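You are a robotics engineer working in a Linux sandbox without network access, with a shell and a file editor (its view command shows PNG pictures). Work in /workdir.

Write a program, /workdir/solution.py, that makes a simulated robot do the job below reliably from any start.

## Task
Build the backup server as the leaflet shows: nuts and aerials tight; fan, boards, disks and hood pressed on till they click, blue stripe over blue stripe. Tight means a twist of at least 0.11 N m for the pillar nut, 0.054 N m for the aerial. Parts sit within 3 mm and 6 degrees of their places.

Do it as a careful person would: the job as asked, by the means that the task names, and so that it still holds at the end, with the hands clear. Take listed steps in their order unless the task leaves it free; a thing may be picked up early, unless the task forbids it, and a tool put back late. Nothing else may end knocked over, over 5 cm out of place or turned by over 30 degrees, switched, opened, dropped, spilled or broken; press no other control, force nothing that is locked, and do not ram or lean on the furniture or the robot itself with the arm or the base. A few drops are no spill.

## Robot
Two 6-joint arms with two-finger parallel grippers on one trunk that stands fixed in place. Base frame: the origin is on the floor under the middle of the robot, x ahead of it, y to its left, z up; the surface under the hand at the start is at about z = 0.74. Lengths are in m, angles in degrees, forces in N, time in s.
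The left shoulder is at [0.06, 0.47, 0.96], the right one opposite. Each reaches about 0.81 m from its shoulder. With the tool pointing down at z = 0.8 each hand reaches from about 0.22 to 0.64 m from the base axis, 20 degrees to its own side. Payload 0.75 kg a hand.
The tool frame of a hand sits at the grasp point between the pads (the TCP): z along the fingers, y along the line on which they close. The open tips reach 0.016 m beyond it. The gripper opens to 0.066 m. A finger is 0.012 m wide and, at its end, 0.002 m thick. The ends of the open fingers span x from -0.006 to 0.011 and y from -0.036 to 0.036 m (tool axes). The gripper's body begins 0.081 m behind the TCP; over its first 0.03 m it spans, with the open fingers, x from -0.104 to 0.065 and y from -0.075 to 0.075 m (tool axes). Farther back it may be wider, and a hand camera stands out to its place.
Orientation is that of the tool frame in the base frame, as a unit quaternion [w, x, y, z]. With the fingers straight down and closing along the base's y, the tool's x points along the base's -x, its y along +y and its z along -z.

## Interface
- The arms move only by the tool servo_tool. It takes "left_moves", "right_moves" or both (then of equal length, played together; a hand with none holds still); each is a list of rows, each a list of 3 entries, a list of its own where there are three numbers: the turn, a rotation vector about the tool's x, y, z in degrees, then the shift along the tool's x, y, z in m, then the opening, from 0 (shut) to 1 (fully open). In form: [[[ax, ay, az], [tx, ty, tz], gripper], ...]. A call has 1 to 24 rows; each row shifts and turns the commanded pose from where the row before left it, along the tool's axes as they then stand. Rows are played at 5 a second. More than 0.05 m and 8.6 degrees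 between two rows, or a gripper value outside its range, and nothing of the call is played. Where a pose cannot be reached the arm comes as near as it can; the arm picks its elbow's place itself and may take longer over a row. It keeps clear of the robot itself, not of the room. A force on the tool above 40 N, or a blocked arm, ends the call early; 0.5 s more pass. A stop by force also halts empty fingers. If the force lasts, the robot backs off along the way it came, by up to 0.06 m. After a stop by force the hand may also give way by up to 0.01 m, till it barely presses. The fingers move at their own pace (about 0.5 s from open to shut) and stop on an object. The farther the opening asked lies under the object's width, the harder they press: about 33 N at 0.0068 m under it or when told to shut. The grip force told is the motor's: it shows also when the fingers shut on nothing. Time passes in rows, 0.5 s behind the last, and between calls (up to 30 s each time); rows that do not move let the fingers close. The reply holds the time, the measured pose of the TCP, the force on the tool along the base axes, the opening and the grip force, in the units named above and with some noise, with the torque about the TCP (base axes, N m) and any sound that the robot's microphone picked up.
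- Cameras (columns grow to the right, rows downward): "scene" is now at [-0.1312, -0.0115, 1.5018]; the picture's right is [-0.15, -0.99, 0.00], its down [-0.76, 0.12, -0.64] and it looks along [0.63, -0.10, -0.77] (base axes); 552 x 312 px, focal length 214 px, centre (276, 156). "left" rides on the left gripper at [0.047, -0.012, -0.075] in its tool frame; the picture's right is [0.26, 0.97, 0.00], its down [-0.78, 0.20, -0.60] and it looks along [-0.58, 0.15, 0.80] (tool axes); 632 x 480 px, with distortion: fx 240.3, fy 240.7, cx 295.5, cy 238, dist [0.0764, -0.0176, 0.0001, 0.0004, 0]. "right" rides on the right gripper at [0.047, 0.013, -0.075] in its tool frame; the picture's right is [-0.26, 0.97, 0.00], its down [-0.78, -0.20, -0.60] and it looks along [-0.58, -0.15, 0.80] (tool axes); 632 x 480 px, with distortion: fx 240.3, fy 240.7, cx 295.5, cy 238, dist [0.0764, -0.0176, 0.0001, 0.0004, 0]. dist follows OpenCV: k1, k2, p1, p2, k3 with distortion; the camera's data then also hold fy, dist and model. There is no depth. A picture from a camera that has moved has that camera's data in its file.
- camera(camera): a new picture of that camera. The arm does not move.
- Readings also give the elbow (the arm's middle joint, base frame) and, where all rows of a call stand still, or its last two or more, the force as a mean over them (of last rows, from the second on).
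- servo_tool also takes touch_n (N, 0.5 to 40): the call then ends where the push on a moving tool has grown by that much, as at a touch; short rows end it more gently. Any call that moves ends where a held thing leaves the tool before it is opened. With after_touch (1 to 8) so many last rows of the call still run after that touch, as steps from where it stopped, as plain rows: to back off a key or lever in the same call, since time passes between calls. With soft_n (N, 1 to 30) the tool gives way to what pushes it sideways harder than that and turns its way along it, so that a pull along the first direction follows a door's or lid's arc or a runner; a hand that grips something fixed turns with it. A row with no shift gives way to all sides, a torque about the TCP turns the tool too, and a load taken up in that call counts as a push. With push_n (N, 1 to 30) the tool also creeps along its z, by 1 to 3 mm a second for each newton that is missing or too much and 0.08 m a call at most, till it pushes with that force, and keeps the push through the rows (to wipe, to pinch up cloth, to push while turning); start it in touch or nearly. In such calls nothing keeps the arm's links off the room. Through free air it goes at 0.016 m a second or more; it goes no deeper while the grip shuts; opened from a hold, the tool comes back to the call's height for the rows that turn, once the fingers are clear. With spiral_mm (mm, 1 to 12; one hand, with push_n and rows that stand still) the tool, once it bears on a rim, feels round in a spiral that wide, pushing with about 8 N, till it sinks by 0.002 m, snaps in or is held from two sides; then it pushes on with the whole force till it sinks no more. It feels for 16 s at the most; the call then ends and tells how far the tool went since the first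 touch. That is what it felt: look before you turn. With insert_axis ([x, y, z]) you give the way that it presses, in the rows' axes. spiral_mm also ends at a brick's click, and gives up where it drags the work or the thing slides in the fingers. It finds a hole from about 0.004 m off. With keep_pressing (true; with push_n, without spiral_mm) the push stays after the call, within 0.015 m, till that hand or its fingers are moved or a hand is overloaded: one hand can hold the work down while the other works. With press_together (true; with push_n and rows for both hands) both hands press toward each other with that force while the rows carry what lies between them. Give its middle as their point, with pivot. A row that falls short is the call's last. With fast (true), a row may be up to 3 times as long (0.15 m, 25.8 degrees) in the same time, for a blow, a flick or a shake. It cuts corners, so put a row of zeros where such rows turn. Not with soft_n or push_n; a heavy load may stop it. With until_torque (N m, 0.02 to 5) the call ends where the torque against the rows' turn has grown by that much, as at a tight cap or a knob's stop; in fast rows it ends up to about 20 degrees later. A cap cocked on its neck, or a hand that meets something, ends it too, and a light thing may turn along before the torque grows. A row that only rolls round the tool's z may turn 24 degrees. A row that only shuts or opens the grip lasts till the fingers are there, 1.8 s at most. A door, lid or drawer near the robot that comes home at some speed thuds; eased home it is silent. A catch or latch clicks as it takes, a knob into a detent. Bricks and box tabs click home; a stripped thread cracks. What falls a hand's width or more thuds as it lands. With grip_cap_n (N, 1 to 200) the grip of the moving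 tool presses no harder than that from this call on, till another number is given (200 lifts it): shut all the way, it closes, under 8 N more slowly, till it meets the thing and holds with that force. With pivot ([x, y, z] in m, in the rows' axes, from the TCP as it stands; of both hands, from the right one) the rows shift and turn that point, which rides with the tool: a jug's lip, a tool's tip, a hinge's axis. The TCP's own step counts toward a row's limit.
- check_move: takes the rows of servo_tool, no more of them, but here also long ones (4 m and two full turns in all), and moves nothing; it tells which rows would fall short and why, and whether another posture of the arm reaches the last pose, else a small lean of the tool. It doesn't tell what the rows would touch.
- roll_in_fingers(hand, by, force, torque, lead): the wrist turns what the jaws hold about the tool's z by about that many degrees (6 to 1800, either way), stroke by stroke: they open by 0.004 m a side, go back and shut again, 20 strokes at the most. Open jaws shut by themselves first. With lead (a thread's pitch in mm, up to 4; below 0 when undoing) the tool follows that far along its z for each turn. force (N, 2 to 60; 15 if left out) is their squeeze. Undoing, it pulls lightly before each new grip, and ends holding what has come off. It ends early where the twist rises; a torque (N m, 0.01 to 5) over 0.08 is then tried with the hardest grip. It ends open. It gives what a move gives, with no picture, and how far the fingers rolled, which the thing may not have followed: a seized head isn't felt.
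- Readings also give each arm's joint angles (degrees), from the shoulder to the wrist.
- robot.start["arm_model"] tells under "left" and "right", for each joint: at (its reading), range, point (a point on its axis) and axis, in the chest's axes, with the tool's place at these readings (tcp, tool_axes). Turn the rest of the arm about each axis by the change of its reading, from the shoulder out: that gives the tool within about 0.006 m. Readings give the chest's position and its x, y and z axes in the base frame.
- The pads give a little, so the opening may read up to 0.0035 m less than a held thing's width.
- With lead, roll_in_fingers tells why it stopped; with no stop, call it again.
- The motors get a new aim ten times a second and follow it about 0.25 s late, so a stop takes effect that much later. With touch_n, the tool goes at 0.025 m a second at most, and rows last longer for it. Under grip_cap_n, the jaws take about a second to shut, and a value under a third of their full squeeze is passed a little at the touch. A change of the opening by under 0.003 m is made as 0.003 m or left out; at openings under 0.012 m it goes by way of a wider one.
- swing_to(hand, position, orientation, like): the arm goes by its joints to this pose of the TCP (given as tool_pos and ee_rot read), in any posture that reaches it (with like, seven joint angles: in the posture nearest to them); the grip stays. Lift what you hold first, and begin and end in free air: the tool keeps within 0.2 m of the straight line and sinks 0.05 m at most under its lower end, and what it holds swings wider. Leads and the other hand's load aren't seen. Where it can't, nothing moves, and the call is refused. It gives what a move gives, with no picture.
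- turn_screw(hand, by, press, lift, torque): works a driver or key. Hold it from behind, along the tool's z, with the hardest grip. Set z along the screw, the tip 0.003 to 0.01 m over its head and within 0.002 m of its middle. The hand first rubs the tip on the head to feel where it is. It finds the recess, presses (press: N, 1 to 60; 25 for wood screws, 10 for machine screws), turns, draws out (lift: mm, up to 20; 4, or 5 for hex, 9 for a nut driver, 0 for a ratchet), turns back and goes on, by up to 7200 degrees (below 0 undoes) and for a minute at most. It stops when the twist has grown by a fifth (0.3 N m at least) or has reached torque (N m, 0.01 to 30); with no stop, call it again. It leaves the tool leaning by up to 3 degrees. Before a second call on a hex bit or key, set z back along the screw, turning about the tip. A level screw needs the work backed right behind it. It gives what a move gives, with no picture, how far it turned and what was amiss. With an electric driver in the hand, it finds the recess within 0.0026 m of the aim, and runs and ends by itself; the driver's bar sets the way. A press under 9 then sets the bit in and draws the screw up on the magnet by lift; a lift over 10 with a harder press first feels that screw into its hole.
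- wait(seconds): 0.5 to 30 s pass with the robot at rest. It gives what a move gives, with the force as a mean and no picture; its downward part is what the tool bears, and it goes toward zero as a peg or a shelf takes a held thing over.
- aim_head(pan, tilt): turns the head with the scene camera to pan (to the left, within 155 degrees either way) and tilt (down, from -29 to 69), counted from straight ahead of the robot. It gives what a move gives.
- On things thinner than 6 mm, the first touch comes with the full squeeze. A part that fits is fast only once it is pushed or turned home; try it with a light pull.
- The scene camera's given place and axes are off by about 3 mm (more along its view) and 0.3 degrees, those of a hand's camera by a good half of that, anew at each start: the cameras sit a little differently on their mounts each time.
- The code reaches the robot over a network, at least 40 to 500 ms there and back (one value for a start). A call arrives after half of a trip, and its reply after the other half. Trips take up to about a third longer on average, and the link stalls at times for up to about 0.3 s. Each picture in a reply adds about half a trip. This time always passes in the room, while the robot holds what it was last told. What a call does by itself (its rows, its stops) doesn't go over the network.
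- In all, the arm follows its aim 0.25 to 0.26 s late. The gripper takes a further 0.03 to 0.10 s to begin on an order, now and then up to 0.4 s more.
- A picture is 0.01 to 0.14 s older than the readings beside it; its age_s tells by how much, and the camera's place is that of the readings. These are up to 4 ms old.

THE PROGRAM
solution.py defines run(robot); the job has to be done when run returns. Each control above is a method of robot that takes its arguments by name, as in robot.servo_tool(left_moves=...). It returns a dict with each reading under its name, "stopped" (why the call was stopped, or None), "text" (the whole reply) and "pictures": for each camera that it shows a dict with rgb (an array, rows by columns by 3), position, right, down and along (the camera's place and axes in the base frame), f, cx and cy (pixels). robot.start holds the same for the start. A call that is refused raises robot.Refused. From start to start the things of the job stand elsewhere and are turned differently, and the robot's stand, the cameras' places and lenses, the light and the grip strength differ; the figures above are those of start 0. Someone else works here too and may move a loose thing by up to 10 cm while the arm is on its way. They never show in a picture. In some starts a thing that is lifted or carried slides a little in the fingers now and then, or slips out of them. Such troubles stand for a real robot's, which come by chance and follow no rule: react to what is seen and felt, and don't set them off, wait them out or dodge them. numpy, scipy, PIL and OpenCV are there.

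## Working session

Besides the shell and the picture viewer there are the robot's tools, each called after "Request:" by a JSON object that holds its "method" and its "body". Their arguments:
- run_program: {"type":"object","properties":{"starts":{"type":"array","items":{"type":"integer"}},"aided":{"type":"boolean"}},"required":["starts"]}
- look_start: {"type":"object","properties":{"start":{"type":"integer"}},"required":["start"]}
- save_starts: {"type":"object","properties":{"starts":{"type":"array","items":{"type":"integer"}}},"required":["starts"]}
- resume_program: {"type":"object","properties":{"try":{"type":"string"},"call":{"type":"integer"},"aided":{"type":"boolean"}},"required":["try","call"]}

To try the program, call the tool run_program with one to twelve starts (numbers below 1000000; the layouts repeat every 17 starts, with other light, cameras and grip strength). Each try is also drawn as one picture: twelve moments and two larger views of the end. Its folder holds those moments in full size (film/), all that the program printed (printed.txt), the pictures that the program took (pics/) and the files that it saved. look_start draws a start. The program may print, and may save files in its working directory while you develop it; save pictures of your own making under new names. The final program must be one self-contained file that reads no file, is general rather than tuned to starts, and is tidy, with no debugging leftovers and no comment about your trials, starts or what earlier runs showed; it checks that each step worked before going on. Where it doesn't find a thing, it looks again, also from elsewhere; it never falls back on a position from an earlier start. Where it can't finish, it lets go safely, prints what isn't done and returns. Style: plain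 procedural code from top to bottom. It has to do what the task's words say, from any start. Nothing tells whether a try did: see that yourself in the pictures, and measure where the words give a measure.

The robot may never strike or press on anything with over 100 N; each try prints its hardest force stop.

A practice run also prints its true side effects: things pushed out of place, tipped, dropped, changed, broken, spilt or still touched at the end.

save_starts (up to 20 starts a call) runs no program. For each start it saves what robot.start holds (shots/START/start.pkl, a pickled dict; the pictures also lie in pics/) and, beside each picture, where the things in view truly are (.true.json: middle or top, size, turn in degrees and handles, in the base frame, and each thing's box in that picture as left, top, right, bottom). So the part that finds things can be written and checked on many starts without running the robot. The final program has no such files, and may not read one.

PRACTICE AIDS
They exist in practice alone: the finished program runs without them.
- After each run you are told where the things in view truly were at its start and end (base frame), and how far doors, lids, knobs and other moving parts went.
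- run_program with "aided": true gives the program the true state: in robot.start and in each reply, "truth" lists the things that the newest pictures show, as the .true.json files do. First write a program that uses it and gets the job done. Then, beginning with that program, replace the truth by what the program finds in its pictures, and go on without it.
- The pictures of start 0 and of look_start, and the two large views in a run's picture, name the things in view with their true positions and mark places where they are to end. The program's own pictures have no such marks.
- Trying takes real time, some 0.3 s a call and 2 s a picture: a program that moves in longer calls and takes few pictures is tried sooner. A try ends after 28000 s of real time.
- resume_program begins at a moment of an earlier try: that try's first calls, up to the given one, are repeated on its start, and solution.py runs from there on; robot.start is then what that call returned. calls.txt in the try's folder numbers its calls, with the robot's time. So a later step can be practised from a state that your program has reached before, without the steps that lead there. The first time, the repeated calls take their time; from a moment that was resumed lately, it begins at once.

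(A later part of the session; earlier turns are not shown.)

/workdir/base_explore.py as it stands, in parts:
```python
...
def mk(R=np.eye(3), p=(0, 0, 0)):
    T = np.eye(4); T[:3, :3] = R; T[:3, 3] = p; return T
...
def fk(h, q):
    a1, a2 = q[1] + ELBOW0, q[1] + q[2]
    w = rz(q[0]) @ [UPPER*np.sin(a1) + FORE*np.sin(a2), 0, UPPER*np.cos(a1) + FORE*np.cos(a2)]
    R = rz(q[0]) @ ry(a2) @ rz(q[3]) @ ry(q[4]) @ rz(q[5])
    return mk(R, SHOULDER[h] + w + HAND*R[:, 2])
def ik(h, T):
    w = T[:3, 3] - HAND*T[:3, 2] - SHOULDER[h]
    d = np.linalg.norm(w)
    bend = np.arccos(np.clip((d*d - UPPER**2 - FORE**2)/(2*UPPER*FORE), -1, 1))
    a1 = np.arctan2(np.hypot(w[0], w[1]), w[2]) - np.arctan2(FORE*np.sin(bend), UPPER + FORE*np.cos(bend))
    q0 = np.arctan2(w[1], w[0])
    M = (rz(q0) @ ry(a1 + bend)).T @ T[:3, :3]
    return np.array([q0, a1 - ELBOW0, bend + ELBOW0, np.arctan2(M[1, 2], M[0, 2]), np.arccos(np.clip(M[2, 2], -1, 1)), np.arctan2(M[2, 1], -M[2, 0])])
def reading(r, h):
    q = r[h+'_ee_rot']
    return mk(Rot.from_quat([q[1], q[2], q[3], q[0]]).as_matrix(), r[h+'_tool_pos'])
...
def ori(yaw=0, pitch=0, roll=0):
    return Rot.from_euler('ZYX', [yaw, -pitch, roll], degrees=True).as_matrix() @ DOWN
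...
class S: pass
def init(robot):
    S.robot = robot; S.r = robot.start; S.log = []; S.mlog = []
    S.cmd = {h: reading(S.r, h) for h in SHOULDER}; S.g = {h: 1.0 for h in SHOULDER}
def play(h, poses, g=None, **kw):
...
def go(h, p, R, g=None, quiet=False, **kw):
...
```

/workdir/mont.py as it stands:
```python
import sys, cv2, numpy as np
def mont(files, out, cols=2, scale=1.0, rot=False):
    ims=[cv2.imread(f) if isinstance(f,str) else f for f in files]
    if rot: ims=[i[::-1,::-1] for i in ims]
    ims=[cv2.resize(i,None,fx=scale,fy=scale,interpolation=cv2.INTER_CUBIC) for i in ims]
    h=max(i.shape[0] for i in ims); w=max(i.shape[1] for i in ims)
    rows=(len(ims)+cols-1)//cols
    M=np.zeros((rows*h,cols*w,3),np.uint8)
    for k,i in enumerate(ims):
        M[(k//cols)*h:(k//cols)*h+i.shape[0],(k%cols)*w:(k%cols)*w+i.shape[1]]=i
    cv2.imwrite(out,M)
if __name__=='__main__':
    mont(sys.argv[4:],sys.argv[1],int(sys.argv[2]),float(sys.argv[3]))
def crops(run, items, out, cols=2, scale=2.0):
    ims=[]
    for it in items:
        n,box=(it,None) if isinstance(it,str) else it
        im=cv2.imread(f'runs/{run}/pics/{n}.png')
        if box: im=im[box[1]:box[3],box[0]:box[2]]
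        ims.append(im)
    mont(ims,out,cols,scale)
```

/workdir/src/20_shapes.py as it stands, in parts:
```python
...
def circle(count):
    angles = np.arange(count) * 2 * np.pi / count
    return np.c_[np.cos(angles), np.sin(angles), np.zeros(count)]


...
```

View /workdir/v/a.png

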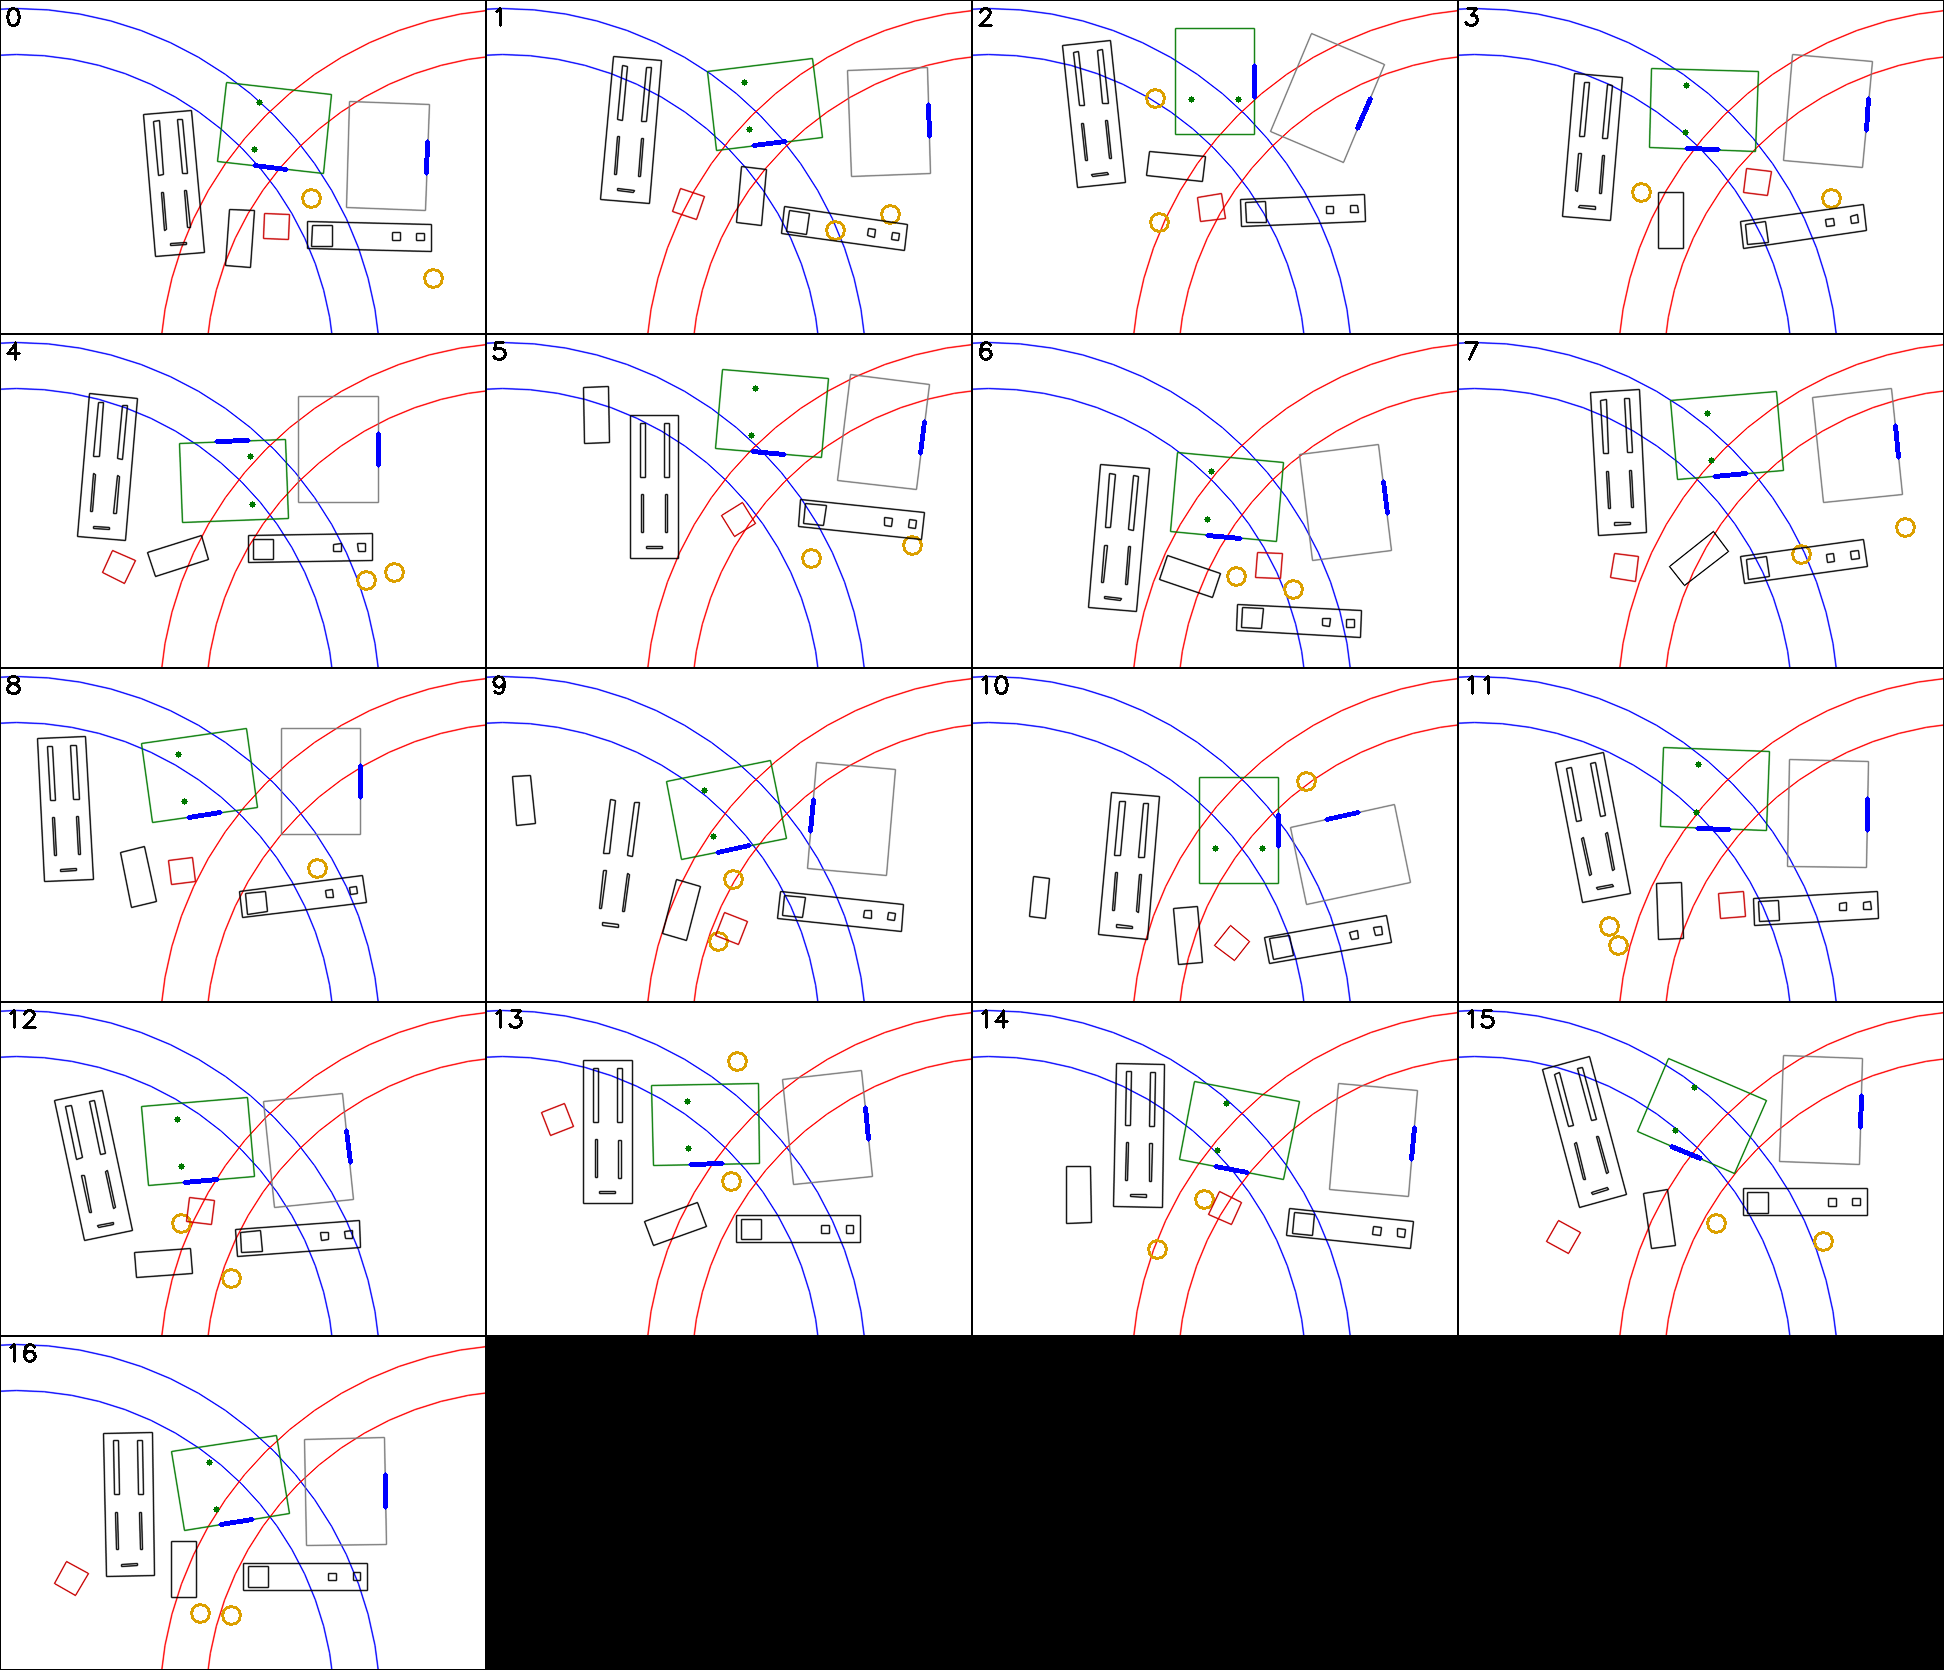

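```bash
cd /workdir && cat base_explore.py > solution.py && cat >> solution.py <<'E'
def run(robot):
    init(robot)
    rng=np.random.default_rng(2)
    L=[]
    def rec(tag,h): L.append((tag,h,ik(h,S.cmd[h]),{k:v for k,v in S.r.items() if k not in('pictures','truth')}))
    for h,o,park in (('right','left',[0.28,0.40,1.05]),('left','right',[0.28,-0.40,1.05])):
        go(o,park,ori(),quiet=True)
        sg=1 if h=='right' else -1
        for p,R in (([0.40,-0.01*sg,0.93],ori(sg*40)),([0.3,-0.2*sg,0.93],ori(sg*10,20))):
            go(h,p,R,quiet=True); rec('base',h)
            q0=ik(h,S.cmd[h]); q=q0.copy()
            for n in range(22):
                amp=rng.choice([0.3,0.8,2.0])
                qn=q0+0.7*(q-q0)+np.radians(rng.normal(0,amp,6))*[1,.7,.7,1,1,1]
                if qn[2]<0.55: qn[2]=0.55
                k=max(rng.choice([1,2,4]),int(np.abs(qn-q).max()/np.radians(2.5))+1)
                play(h,[fk(h,q+(qn-q)*(i+1)/k) for i in range(k)]); q=qn; rec('move%d'%k,h)
                if n%5==0: S.r=robot.wait(seconds=1.0); rec('wait',h)
        go(h,[0.3,-0.2*sg,1.0],ori(),quiet=True)
    pickle.dump(L,open('L.pkl','wb'))
    h='left'
    print(robot.check_move(left_moves=[[[0,0,0],[0,0,0.01],1]]))
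    T=mk(ori(),[0.3,0.25,0.95]); qq=Rot.from_matrix(T[:3,:3]).as_quat()
    for k in range(2):
        S.r=robot.swing_to(hand=h,position=T[:3,3].tolist(),orientation=[qq[3],*qq[:3]]); S.cmd[h]=T; rec('swing',h); print(S.r['text'][:600])
        play(h,[T]*3); rec('still',h); print(S.r['left_tool_pos'],S.r['left_wrist_force'])
    pickle.dump(L,open('L.pkl','wb'))
    print(robot.start['arm_model']['left'])
E
```

```text
(no output)
```

Request:
{"method": "run_program", "body": {"starts": [0,6]}}

```text
start 0: the program ran to its end; ended at 154 s after 121 calls; force stops 0; side effects: none; picture: runs/008_start0/film.png
truly, at the start (base frame, m): server case middle [0.513, -0.009, 0.757], turned -96.0 degrees; processor middle [0.313, -0.097, 0.764], turned -91.0 degrees; heat sink middle [0.309, 0.056, 0.753], turned -94.0 degrees; pillar nut middle [0.382, -0.076, 0.747], turned 24.0 degrees; pillar nut middle [0.234, -0.302, 0.747], turned -164.0 degrees; cooling fan middle [0.331, -0.012, 0.746], turned -92.0 degrees; memory module middle [0.359, 0.196, 0.769], turned -85.0 degrees; memory module middle [0.363, 0.153, 0.769], turned -85.0 degrees; wireless card middle [0.298, 0.17, 0.77], turned -85.0 degrees; hard disk middle [0.476, 0.206, 0.789], turned -85.0 degrees; hard disk middle [0.479, 0.162, 0.789], turned -85.0 degrees; server hood middle [0.461, -0.218, 0.792], turned -2.0 degrees; aerial middle [0.312, -0.234, 0.796], turned -91.0 degrees; aerial middle [0.311, -0.279, 0.796], turned -91.0 degrees; slotted holder middle [0.41, 0.178, 0.754], turned -85.0 degrees; peg holder middle [0.312, -0.184, 0.751], turned -91.0 degrees
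truly, at the end (base frame, m): server case middle [0.513, -0.009, 0.757], turned -96.0 degrees; processor middle [0.313, -0.097, 0.764], turned -91.0 degrees; heat sink middle [0.309, 0.056, 0.753], turned -94.0 degrees; pillar nut middle [0.382, -0.076, 0.747], turned 24.0 degrees; pillar nut middle [0.234, -0.302, 0.747], turned -164.0 degrees; cooling fan middle [0.331, -0.012, 0.746], turned -92.0 degrees; memory module middle [0.359, 0.196, 0.769], turned -85.0 degrees; memory module middle [0.363, 0.153, 0.769], turned -85.0 degrees; wireless card middle [0.298, 0.17, 0.77], turned -85.0 degrees; hard disk middle [0.476, 0.206, 0.789], turned -85.0 degrees; hard disk middle [0.479, 0.162, 0.789], turned -85.0 degrees; server hood middle [0.461, -0.218, 0.792], turned -2.0 degrees; aerial middle [0.312, -0.234, 0.796], turned -91.0 degrees; aerial middle [0.311, -0.279, 0.796], turned -91.0 degrees; slotted holder middle [0.41, 0.178, 0.754], turned -85.0 degrees; webcam middle [0.375, 0.375, 0.749], turned -6.0 degrees
truly, parts that move: brown pizza box left front ear turns from 90 (shut) to 0 (open) degrees: -0 at the start, -0 to -0 on the way, -0 at the end
{'stopped': None, 'text': 'every row is in reach', 'every row is in reach': '', 'pictures': {}}
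clock: 150.0
left_tool_pos: [0.2983, 0.2493, 0.9432]
left_ee_rot: [-0.008, -0.002, 1.0, 0.009]
left_wrist_force: [3.0, -3.3, 0.0]
left_wrist_torque: [0.04, 0.01, 0.07]
left_width: 0.0659
left_grasp_force: 0.1
left_joint angles: [42.8, -1.1, 0.0, 114.3, -0.1, 68.2, 43.0]
left_elbow: [0.099, 0.433, 1.2609]
right_tool_pos: [0.2807, -0.3985, 1.051]
right_ee_rot: [0.0, 0.0, 1.0, 0.008]
right_wrist_force: [0.2, -0.2, 0.0]
right_wrist_torque: [0.02, 0.0, -0.01]
right_width: 0.0659
right_grasp_force: 0.2
right_joint angles: [17.2, -24.2, 0.0, 115.6, 0.9, 88.4, 17.1]
right_elbow: [-0.0059, -0.49, 1.257
[0.2982, 0.2495, 0.943] [2.8, -3.9, -0.5]
clock: 152.1
left_tool_pos: [0.2981, 0.2496, 0.943]
left_ee_rot: [-0.008, -0.002, 1.0, 0.009]
left_wrist_force: [3.3, -2.7, 0.8]
left_wrist_torque: [0.04, 0.03, 0.09]
left_width: 0.0659
left_grasp_force: 0.1
left_joint angles: [42.8, -1.1, 0.0, 114.4, -0.1, 68.1, 43.0]
left_elbow: [0.0992, 0.4341, 1.2609]
right_tool_pos: [0.2807, -0.3985, 1.0511]
right_ee_rot: [0.0, 0.0, 1.0, 0.008]
right_wrist_force: [-0.6, -0.3, -0.2]
right_wrist_torque: [0.02, 0.02, -0.01]
right_width: 0.0659
right_grasp_force: 0.0
right_joint angles: [17.2, -24.2, 0.0, 115.6, 0.9, 88.4, 17.1]
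right_elbow: [-0.0059, -0.49, 
[0.298, 0.2497, 0.9429] [2.5, -2.9, -0.2]
{'at': [50.86, 11.39, 0.0, 77.78, 0.12, 92.13, 50.58], 'range': [[-175.0, 175.0], [-104.0, 70.0], [0.0, 0.0], [2.0, 178.0], [-175.0, 175.0], [-105.0, 126.0], [-175.0, 175.0]], 'point': [[0.06, 0.47, -0.048], [0.06, 0.47, 0.0], [0.06, 0.47, 0.0], [0.1342, 0.3788, 0.2823], [0.2605, 0.2237, 0.2852], [0.3236, 0.1461, 0.2867], [0.3219, 0.1478, 0.1819]], 'axis': [[0.0, 0.0, -1.0], [0.7756, 0.6312, 0.0], [0.0, 0.0, 0.0], [0.7756, 0.6312, 0.0], [-0.6312, 0.7755, -0.0144], [0.7756, 0.6312, -0.0022], [0.0161, -0.0163, 0.9997]], 'slides': [False, False, False, False, False, False, False], 'tcp': [0.3205, 0.1494, 0.087], 'tool_axes': [[-0.9999, 0.0039, 0.0154], [0.0042, 0.9999, 0.0163], [-0.0153, 0.0163, -0.9998]]}

start 6: the program ran to its end; ended at 152 s after 121 calls; force stops 0; side effects: none; picture: runs/008_start6/film.png
truly, at the start (base frame, m): server case middle [0.448, 0.027, 0.757], turned -95.0 degrees; processor middle [0.224, -0.019, 0.764], turned -93.0 degrees; heat sink middle [0.301, 0.097, 0.753], turned 161.0 degrees; pillar nut middle [0.301, 0.011, 0.747], turned 133.0 degrees; pillar nut middle [0.276, -0.096, 0.747], turned 67.0 degrees; cooling fan middle [0.321, -0.05, 0.746], turned 87.0 degrees; memory module middle [0.324, 0.255, 0.769], turned -95.0 degrees; memory module middle [0.321, 0.211, 0.769], turned -95.0 degrees; wireless card middle [0.26, 0.239, 0.77], turned -95.0 degrees; hard disk middle [0.441, 0.244, 0.789], turned -95.0 degrees; hard disk middle [0.437, 0.201, 0.789], turned -95.0 degrees; server hood middle [0.438, -0.192, 0.792], turned 7.0 degrees; aerial middle [0.216, -0.156, 0.796], turned -93.0 degrees; aerial middle [0.214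, -0.201, 0.796], turned -93.0 degrees; slotted holder middle [0.372, 0.228, 0.754], turned -95.0 degrees; peg holder middle [0.219, -0.106, 0.751], turned -93.0 degrees
truly, at the end (base frame, m): server case middle [0.448, 0.027, 0.757], turned -95.0 degrees; processor middle [0.224, -0.019, 0.764], turned -93.0 degrees; heat sink middle [0.301, 0.097, 0.753], turned 161.0 degrees; pillar nut middle [0.276, -0.096, 0.747], turned 67.0 degrees; cooling fan middle [0.321, -0.05, 0.746], turned 87.0 degrees; memory module middle [0.324, 0.255, 0.769], turned -95.0 degrees; memory module middle [0.321, 0.211, 0.769], turned -95.0 degrees; wireless card middle [0.26, 0.239, 0.77], turned -95.0 degrees; hard disk middle [0.441, 0.244, 0.789], turned -95.0 degrees; hard disk middle [0.437, 0.201, 0.789], turned -95.0 degrees; server hood middle [0.438, -0.192, 0.792], turned 7.0 degrees; aerial middle [0.216, -0.156, 0.796], turned -93.0 degrees; aerial middle [0.214, -0.201, 0.796], turned -93.0 degrees; slotted holder middle [0.372, 0.228, 0.754], turned -95.0 degrees; webcam middle [0.325, 0.425, 0.749], turned -6.0 degrees; usb hub middle [0.455, 0.43, 0.748], turned 5.0 degrees
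truly, parts that move: brown pizza box inner wall turns from 90 (shut) to 0 (open) degrees: -0 at the start, -0 to -0 on the way, -0 at the end
{'stopped': None, 'text': 'every row is in reach', 'every row is in reach': '', 'pictures': {}}
clock: 148.8
left_tool_pos: [0.2987, 0.2497, 0.9425]
left_ee_rot: [-0.011, 0.003, 1.0, 0.01]
left_wrist_force: [2.3, -3.3, -1.0]
left_wrist_torque: [0.06, -0.01, 0.03]
left_width: 0.0659
left_grasp_force: 0.0
left_joint angles: [42.7, -0.9, 0.0, 114.2, 0.0, 68.4, 42.4]
left_elbow: [0.1, 0.4329, 1.261]
right_tool_pos: [0.2823, -0.3986, 1.0485]
right_ee_rot: [0.0, 0.001, 1.0, 0.008]
right_wrist_force: [0.3, -0.2, -0.1]
right_wrist_torque: [0.03, -0.01, -0.02]
right_width: 0.0659
right_grasp_force: 0.1
right_joint angles: [17.0, -23.9, 0.0, 115.9, 0.9, 87.8, 17.1]
right_elbow: [-0.0039, -0.4901, 
[0.2983, 0.25, 0.9424] [2.8, -4.3, 0.4]
clock: 151.0
left_tool_pos: [0.2982, 0.2501, 0.9424]
left_ee_rot: [-0.011, 0.003, 1.0, 0.01]
left_wrist_force: [2.0, -3.4, -0.8]
left_wrist_torque: [0.1, 0.03, 0.04]
left_width: 0.0659
left_grasp_force: 0.0
left_joint angles: [42.7, -1.0, 0.0, 114.3, 0.0, 68.3, 42.3]
left_elbow: [0.1, 0.4329, 1.261]
right_tool_pos: [0.2823, -0.3986, 1.0485]
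right_ee_rot: [0.0, 0.001, 1.0, 0.009]
right_wrist_force: [0.2, 0.1, 0.3]
right_wrist_torque: [0.01, -0.02, 0.01]
right_width: 0.0659
right_grasp_force: 0.0
right_joint angles: [17.0, -23.9, 0.0, 115.9, 0.9, 87.8, 17.1]
right_elbow: [-0.0039, -0.4901, 1.257
[0.2982, 0.2502, 0.9423] [2.0, -3.3, 0.1]
{'at': [41.28, 11.83, 0.0, 90.96, 0.02, 78.43, 41.13], 'range': [[-175.0, 175.0], [-104.0, 70.0], [0.0, 0.0], [2.0, 178.0], [-175.0, 175.0], [-105.0, 126.0], [-175.0, 175.0]], 'point': [[0.06, 0.47, -0.048], [0.06, 0.47, 0.0], [0.06, 0.47, 0.0], [0.15, 0.391, 0.2814], [0.2966, 0.2623, 0.2372], [0.3698, 0.1979, 0.215], [0.3682, 0.1994, 0.1103]], 'axis': [[0.0, 0.0, -1.0], [0.6598, 0.7514, 0.0], [0.0, 0.0, 0.0], [0.6598, 0.7514, 0.0], [-0.7328, 0.6434, 0.2214], [0.6597, 0.7515, -0.0003], [0.0161, -0.0138, 0.9998]], 'slides': [False, False, False, False, False, False, False], 'tcp': [0.3667, 0.2007, 0.0153], 'tool_axes': [[-0.9999, 0.0017, 0.0154], [0.0019, 0.9999, 0.0138], [-0.0154, 0.0138, -0.9998]]}
```

```bash
cd /workdir && cat > an1.py <<'E'
from base_explore import *
import matplotlib; matplotlib.use('Agg'); import matplotlib.pyplot as plt
def jac(h,q):
    T=fk(h,q); J=np.zeros((6,6))
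    for j in range(6):
        d=np.zeros(6); d[j]=1e-6; T2=fk(h,q+d); J[:3,j]=(T2[:3,3]-T[:3,3])/1e-6; J[3:,j]=Rot.from_matrix(T2[:3,:3]@T[:3,:3].T).as_rotvec()/1e-6
    return J
fig,ax=plt.subplots(3,6,figsize=(19,10))
for run,c in(('008_start0','rb'),('008_start6','mc')):
    L=pickle.load(open(f'runs/{run}/L.pkl','rb'))
    prev=None
    for tag,h,qc,r in L:
        q=ik(h,reading(r,h)); tau=jac(h,q).T@np.r_[r[h+'_wrist_force'],r[h+'_wrist_torque']]
        if tag.startswith('move') or tag=='wait':
            for j in range(6):
                col=c[h=='left']
                if tag!='wait':
                    ax[0,j].plot(np.degrees(qc[j]-prev[j]),np.degrees(q[j]-prev[j]),col+'.',ms=4)
                    ax[1,j].plot(np.degrees(q[j]-prev[j]),np.degrees(qc[j]-q[j]),col+{'1':'+','2':'x'}.get(tag[-1],'.'),ms=4)
                ax[2,j].plot(np.degrees(qc[j]-q[j]),tau[j],col+('o' if tag=='wait' else '.'),ms=3)
        prev=q
for j in range(6):
    ax[0,j].set_xlim(-2,2); ax[0,j].set_ylim(-1.5,1.5); ax[1,j].set_xlim(-3,3)
    for i in range(3): ax[i,j].grid()
plt.tight_layout(); plt.savefig('v/a.png',dpi=90)
E
python3 an1.py
```

```text
Traceback (most recent call last):
  File "/workdir/an1.py", line 2, in <module>
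    import matplotlib; matplotlib.use('Agg'); import matplotlib.pyplot as plt
    ^^^^^^^^^^^^^^^^^
ModuleNotFoundError: No module named 'matplotlib'
```

View /workdir/v/a.png

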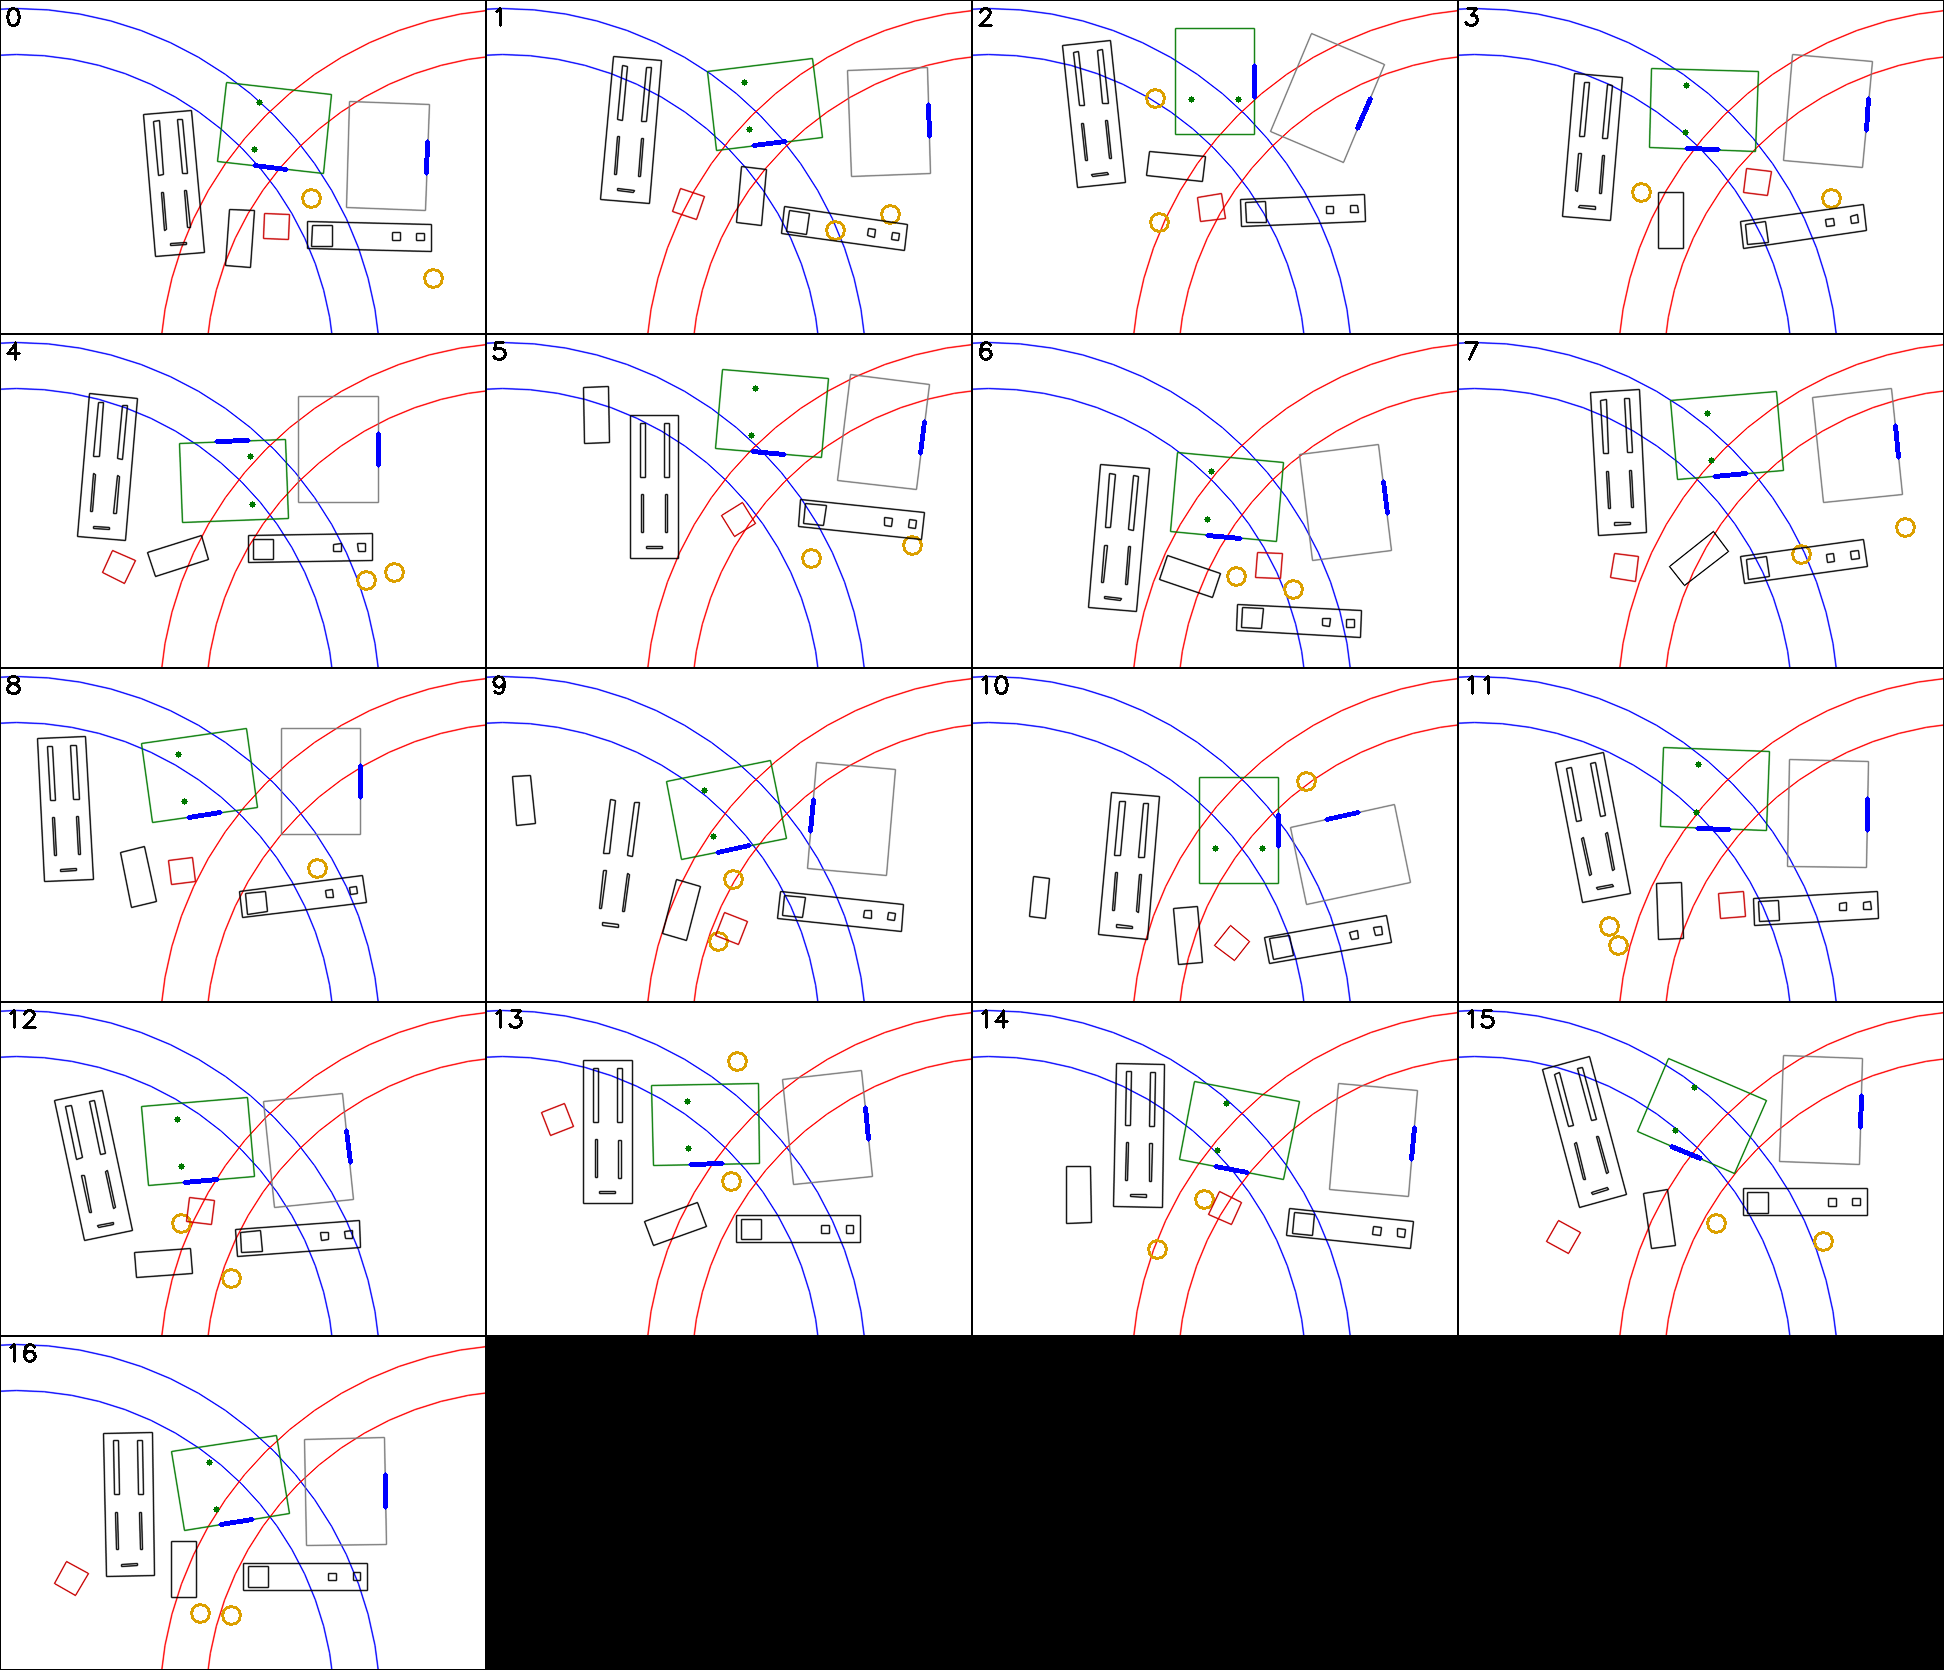

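```bash
cd /workdir && cat > plot.py <<'E'
import numpy as np, cv2
from mont import mont
COL=dict(r=(0,0,255),b=(255,0,0),m=(255,0,255),c=(200,160,0),g=(0,150,0),k=(0,0,0),y=(0,170,220))
def panel(series,xlim=None,ylim=None,W=300,H=260,title=''):
    im=np.full((H,W,3),255,np.uint8)
    xs=np.concatenate([np.ravel(s[0]) for s in series]); ys=np.concatenate([np.ravel(s[1]) for s in series])
    xlim=xlim or (xs.min(),xs.max()+1e-9); ylim=ylim or (ys.min(),ys.max()+1e-9)
    px=lambda x,y:(int(35+(x-xlim[0])/(xlim[1]-xlim[0])*(W-42)),int(H-18-(y-ylim[0])/(ylim[1]-ylim[0])*(H-34)))
    for lim,ax in((xlim,0),(ylim,1)):
        st=10**np.floor(np.log10((lim[1]-lim[0])/2.5)); st*=5 if (lim[1]-lim[0])/st>16 else 2 if (lim[1]-lim[0])/st>7 else 1
        for t in np.arange(np.ceil(lim[0]/st)*st,lim[1]+1e-9,st):
            a,b=(px(t,ylim[0]),px(t,ylim[1])) if ax==0 else (px(xlim[0],t),px(xlim[1],t))
            cv2.line(im,a,b,(210,)*3); cv2.putText(im,'%g'%round(t,5),(a[0]-10,H-4) if ax==0 else (0,a[1]+4),0,0.35,(0,0,0))
    for s in series:
        P=[px(x,y) for x,y in zip(np.ravel(s[0]),np.ravel(s[1]))]
        if '-' in s[2]: cv2.polylines(im,[np.array(P)],False,COL[s[2][0]],1,cv2.LINE_AA)
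        for p in P: cv2.circle(im,p,3 if 'o' in s[2] else 1,COL[s[2][0]],1 if 'o' in s[2] else -1)
    cv2.putText(im,title,(40,11),0,0.4,(0,0,0))
    return im
E
cat > an1.py <<'E'
from base_explore import *
from plot import *
def jac(h,q):
    T=fk(h,q); J=np.zeros((6,6))
    for j in range(6):
        d=np.zeros(6); d[j]=1e-6; T2=fk(h,q+d); J[:3,j]=(T2[:3,3]-T[:3,3])/1e-6; J[3:,j]=Rot.from_matrix(T2[:3,:3]@T[:3,:3].T).as_rotvec()/1e-6
    return J
if __name__=='__main__':
  ax=[[[] for j in range(6)] for i in range(3)]
  for run,c in(('008_start0','rb'),('008_start6','mc')):
    L=pickle.load(open(f'runs/{run}/L.pkl','rb'))
    prev=None
    for tag,h,qc,r in L:
        q=ik(h,reading(r,h)); tau=jac(h,q).T@np.r_[r[h+'_wrist_force'],r[h+'_wrist_torque']]
        if tag.startswith('move') or tag=='wait':
            for j in range(6):
                col=c[h=='left']
                if tag!='wait':
                    ax[0][j].append((np.degrees(qc[j]-prev[j]),np.degrees(q[j]-prev[j]),col))
                    ax[1][j].append((np.degrees(q[j]-prev[j]),np.degrees(qc[j]-q[j]),col+{'1':'o'}.get(tag[-1],'.')))
                ax[2][j].append((np.degrees(qc[j]-q[j]),tau[j],col+('o' if tag=='wait' else '.')))
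        prev=q
  mont([panel(ax[i][j],[(-2,2),(-3,3),None][i],[(-1.5,1.5),None,None][i]) for i in range(3) for j in range(6)],'v/a.png',6)
E
python3 an1.py
```

```text
(no output)
```

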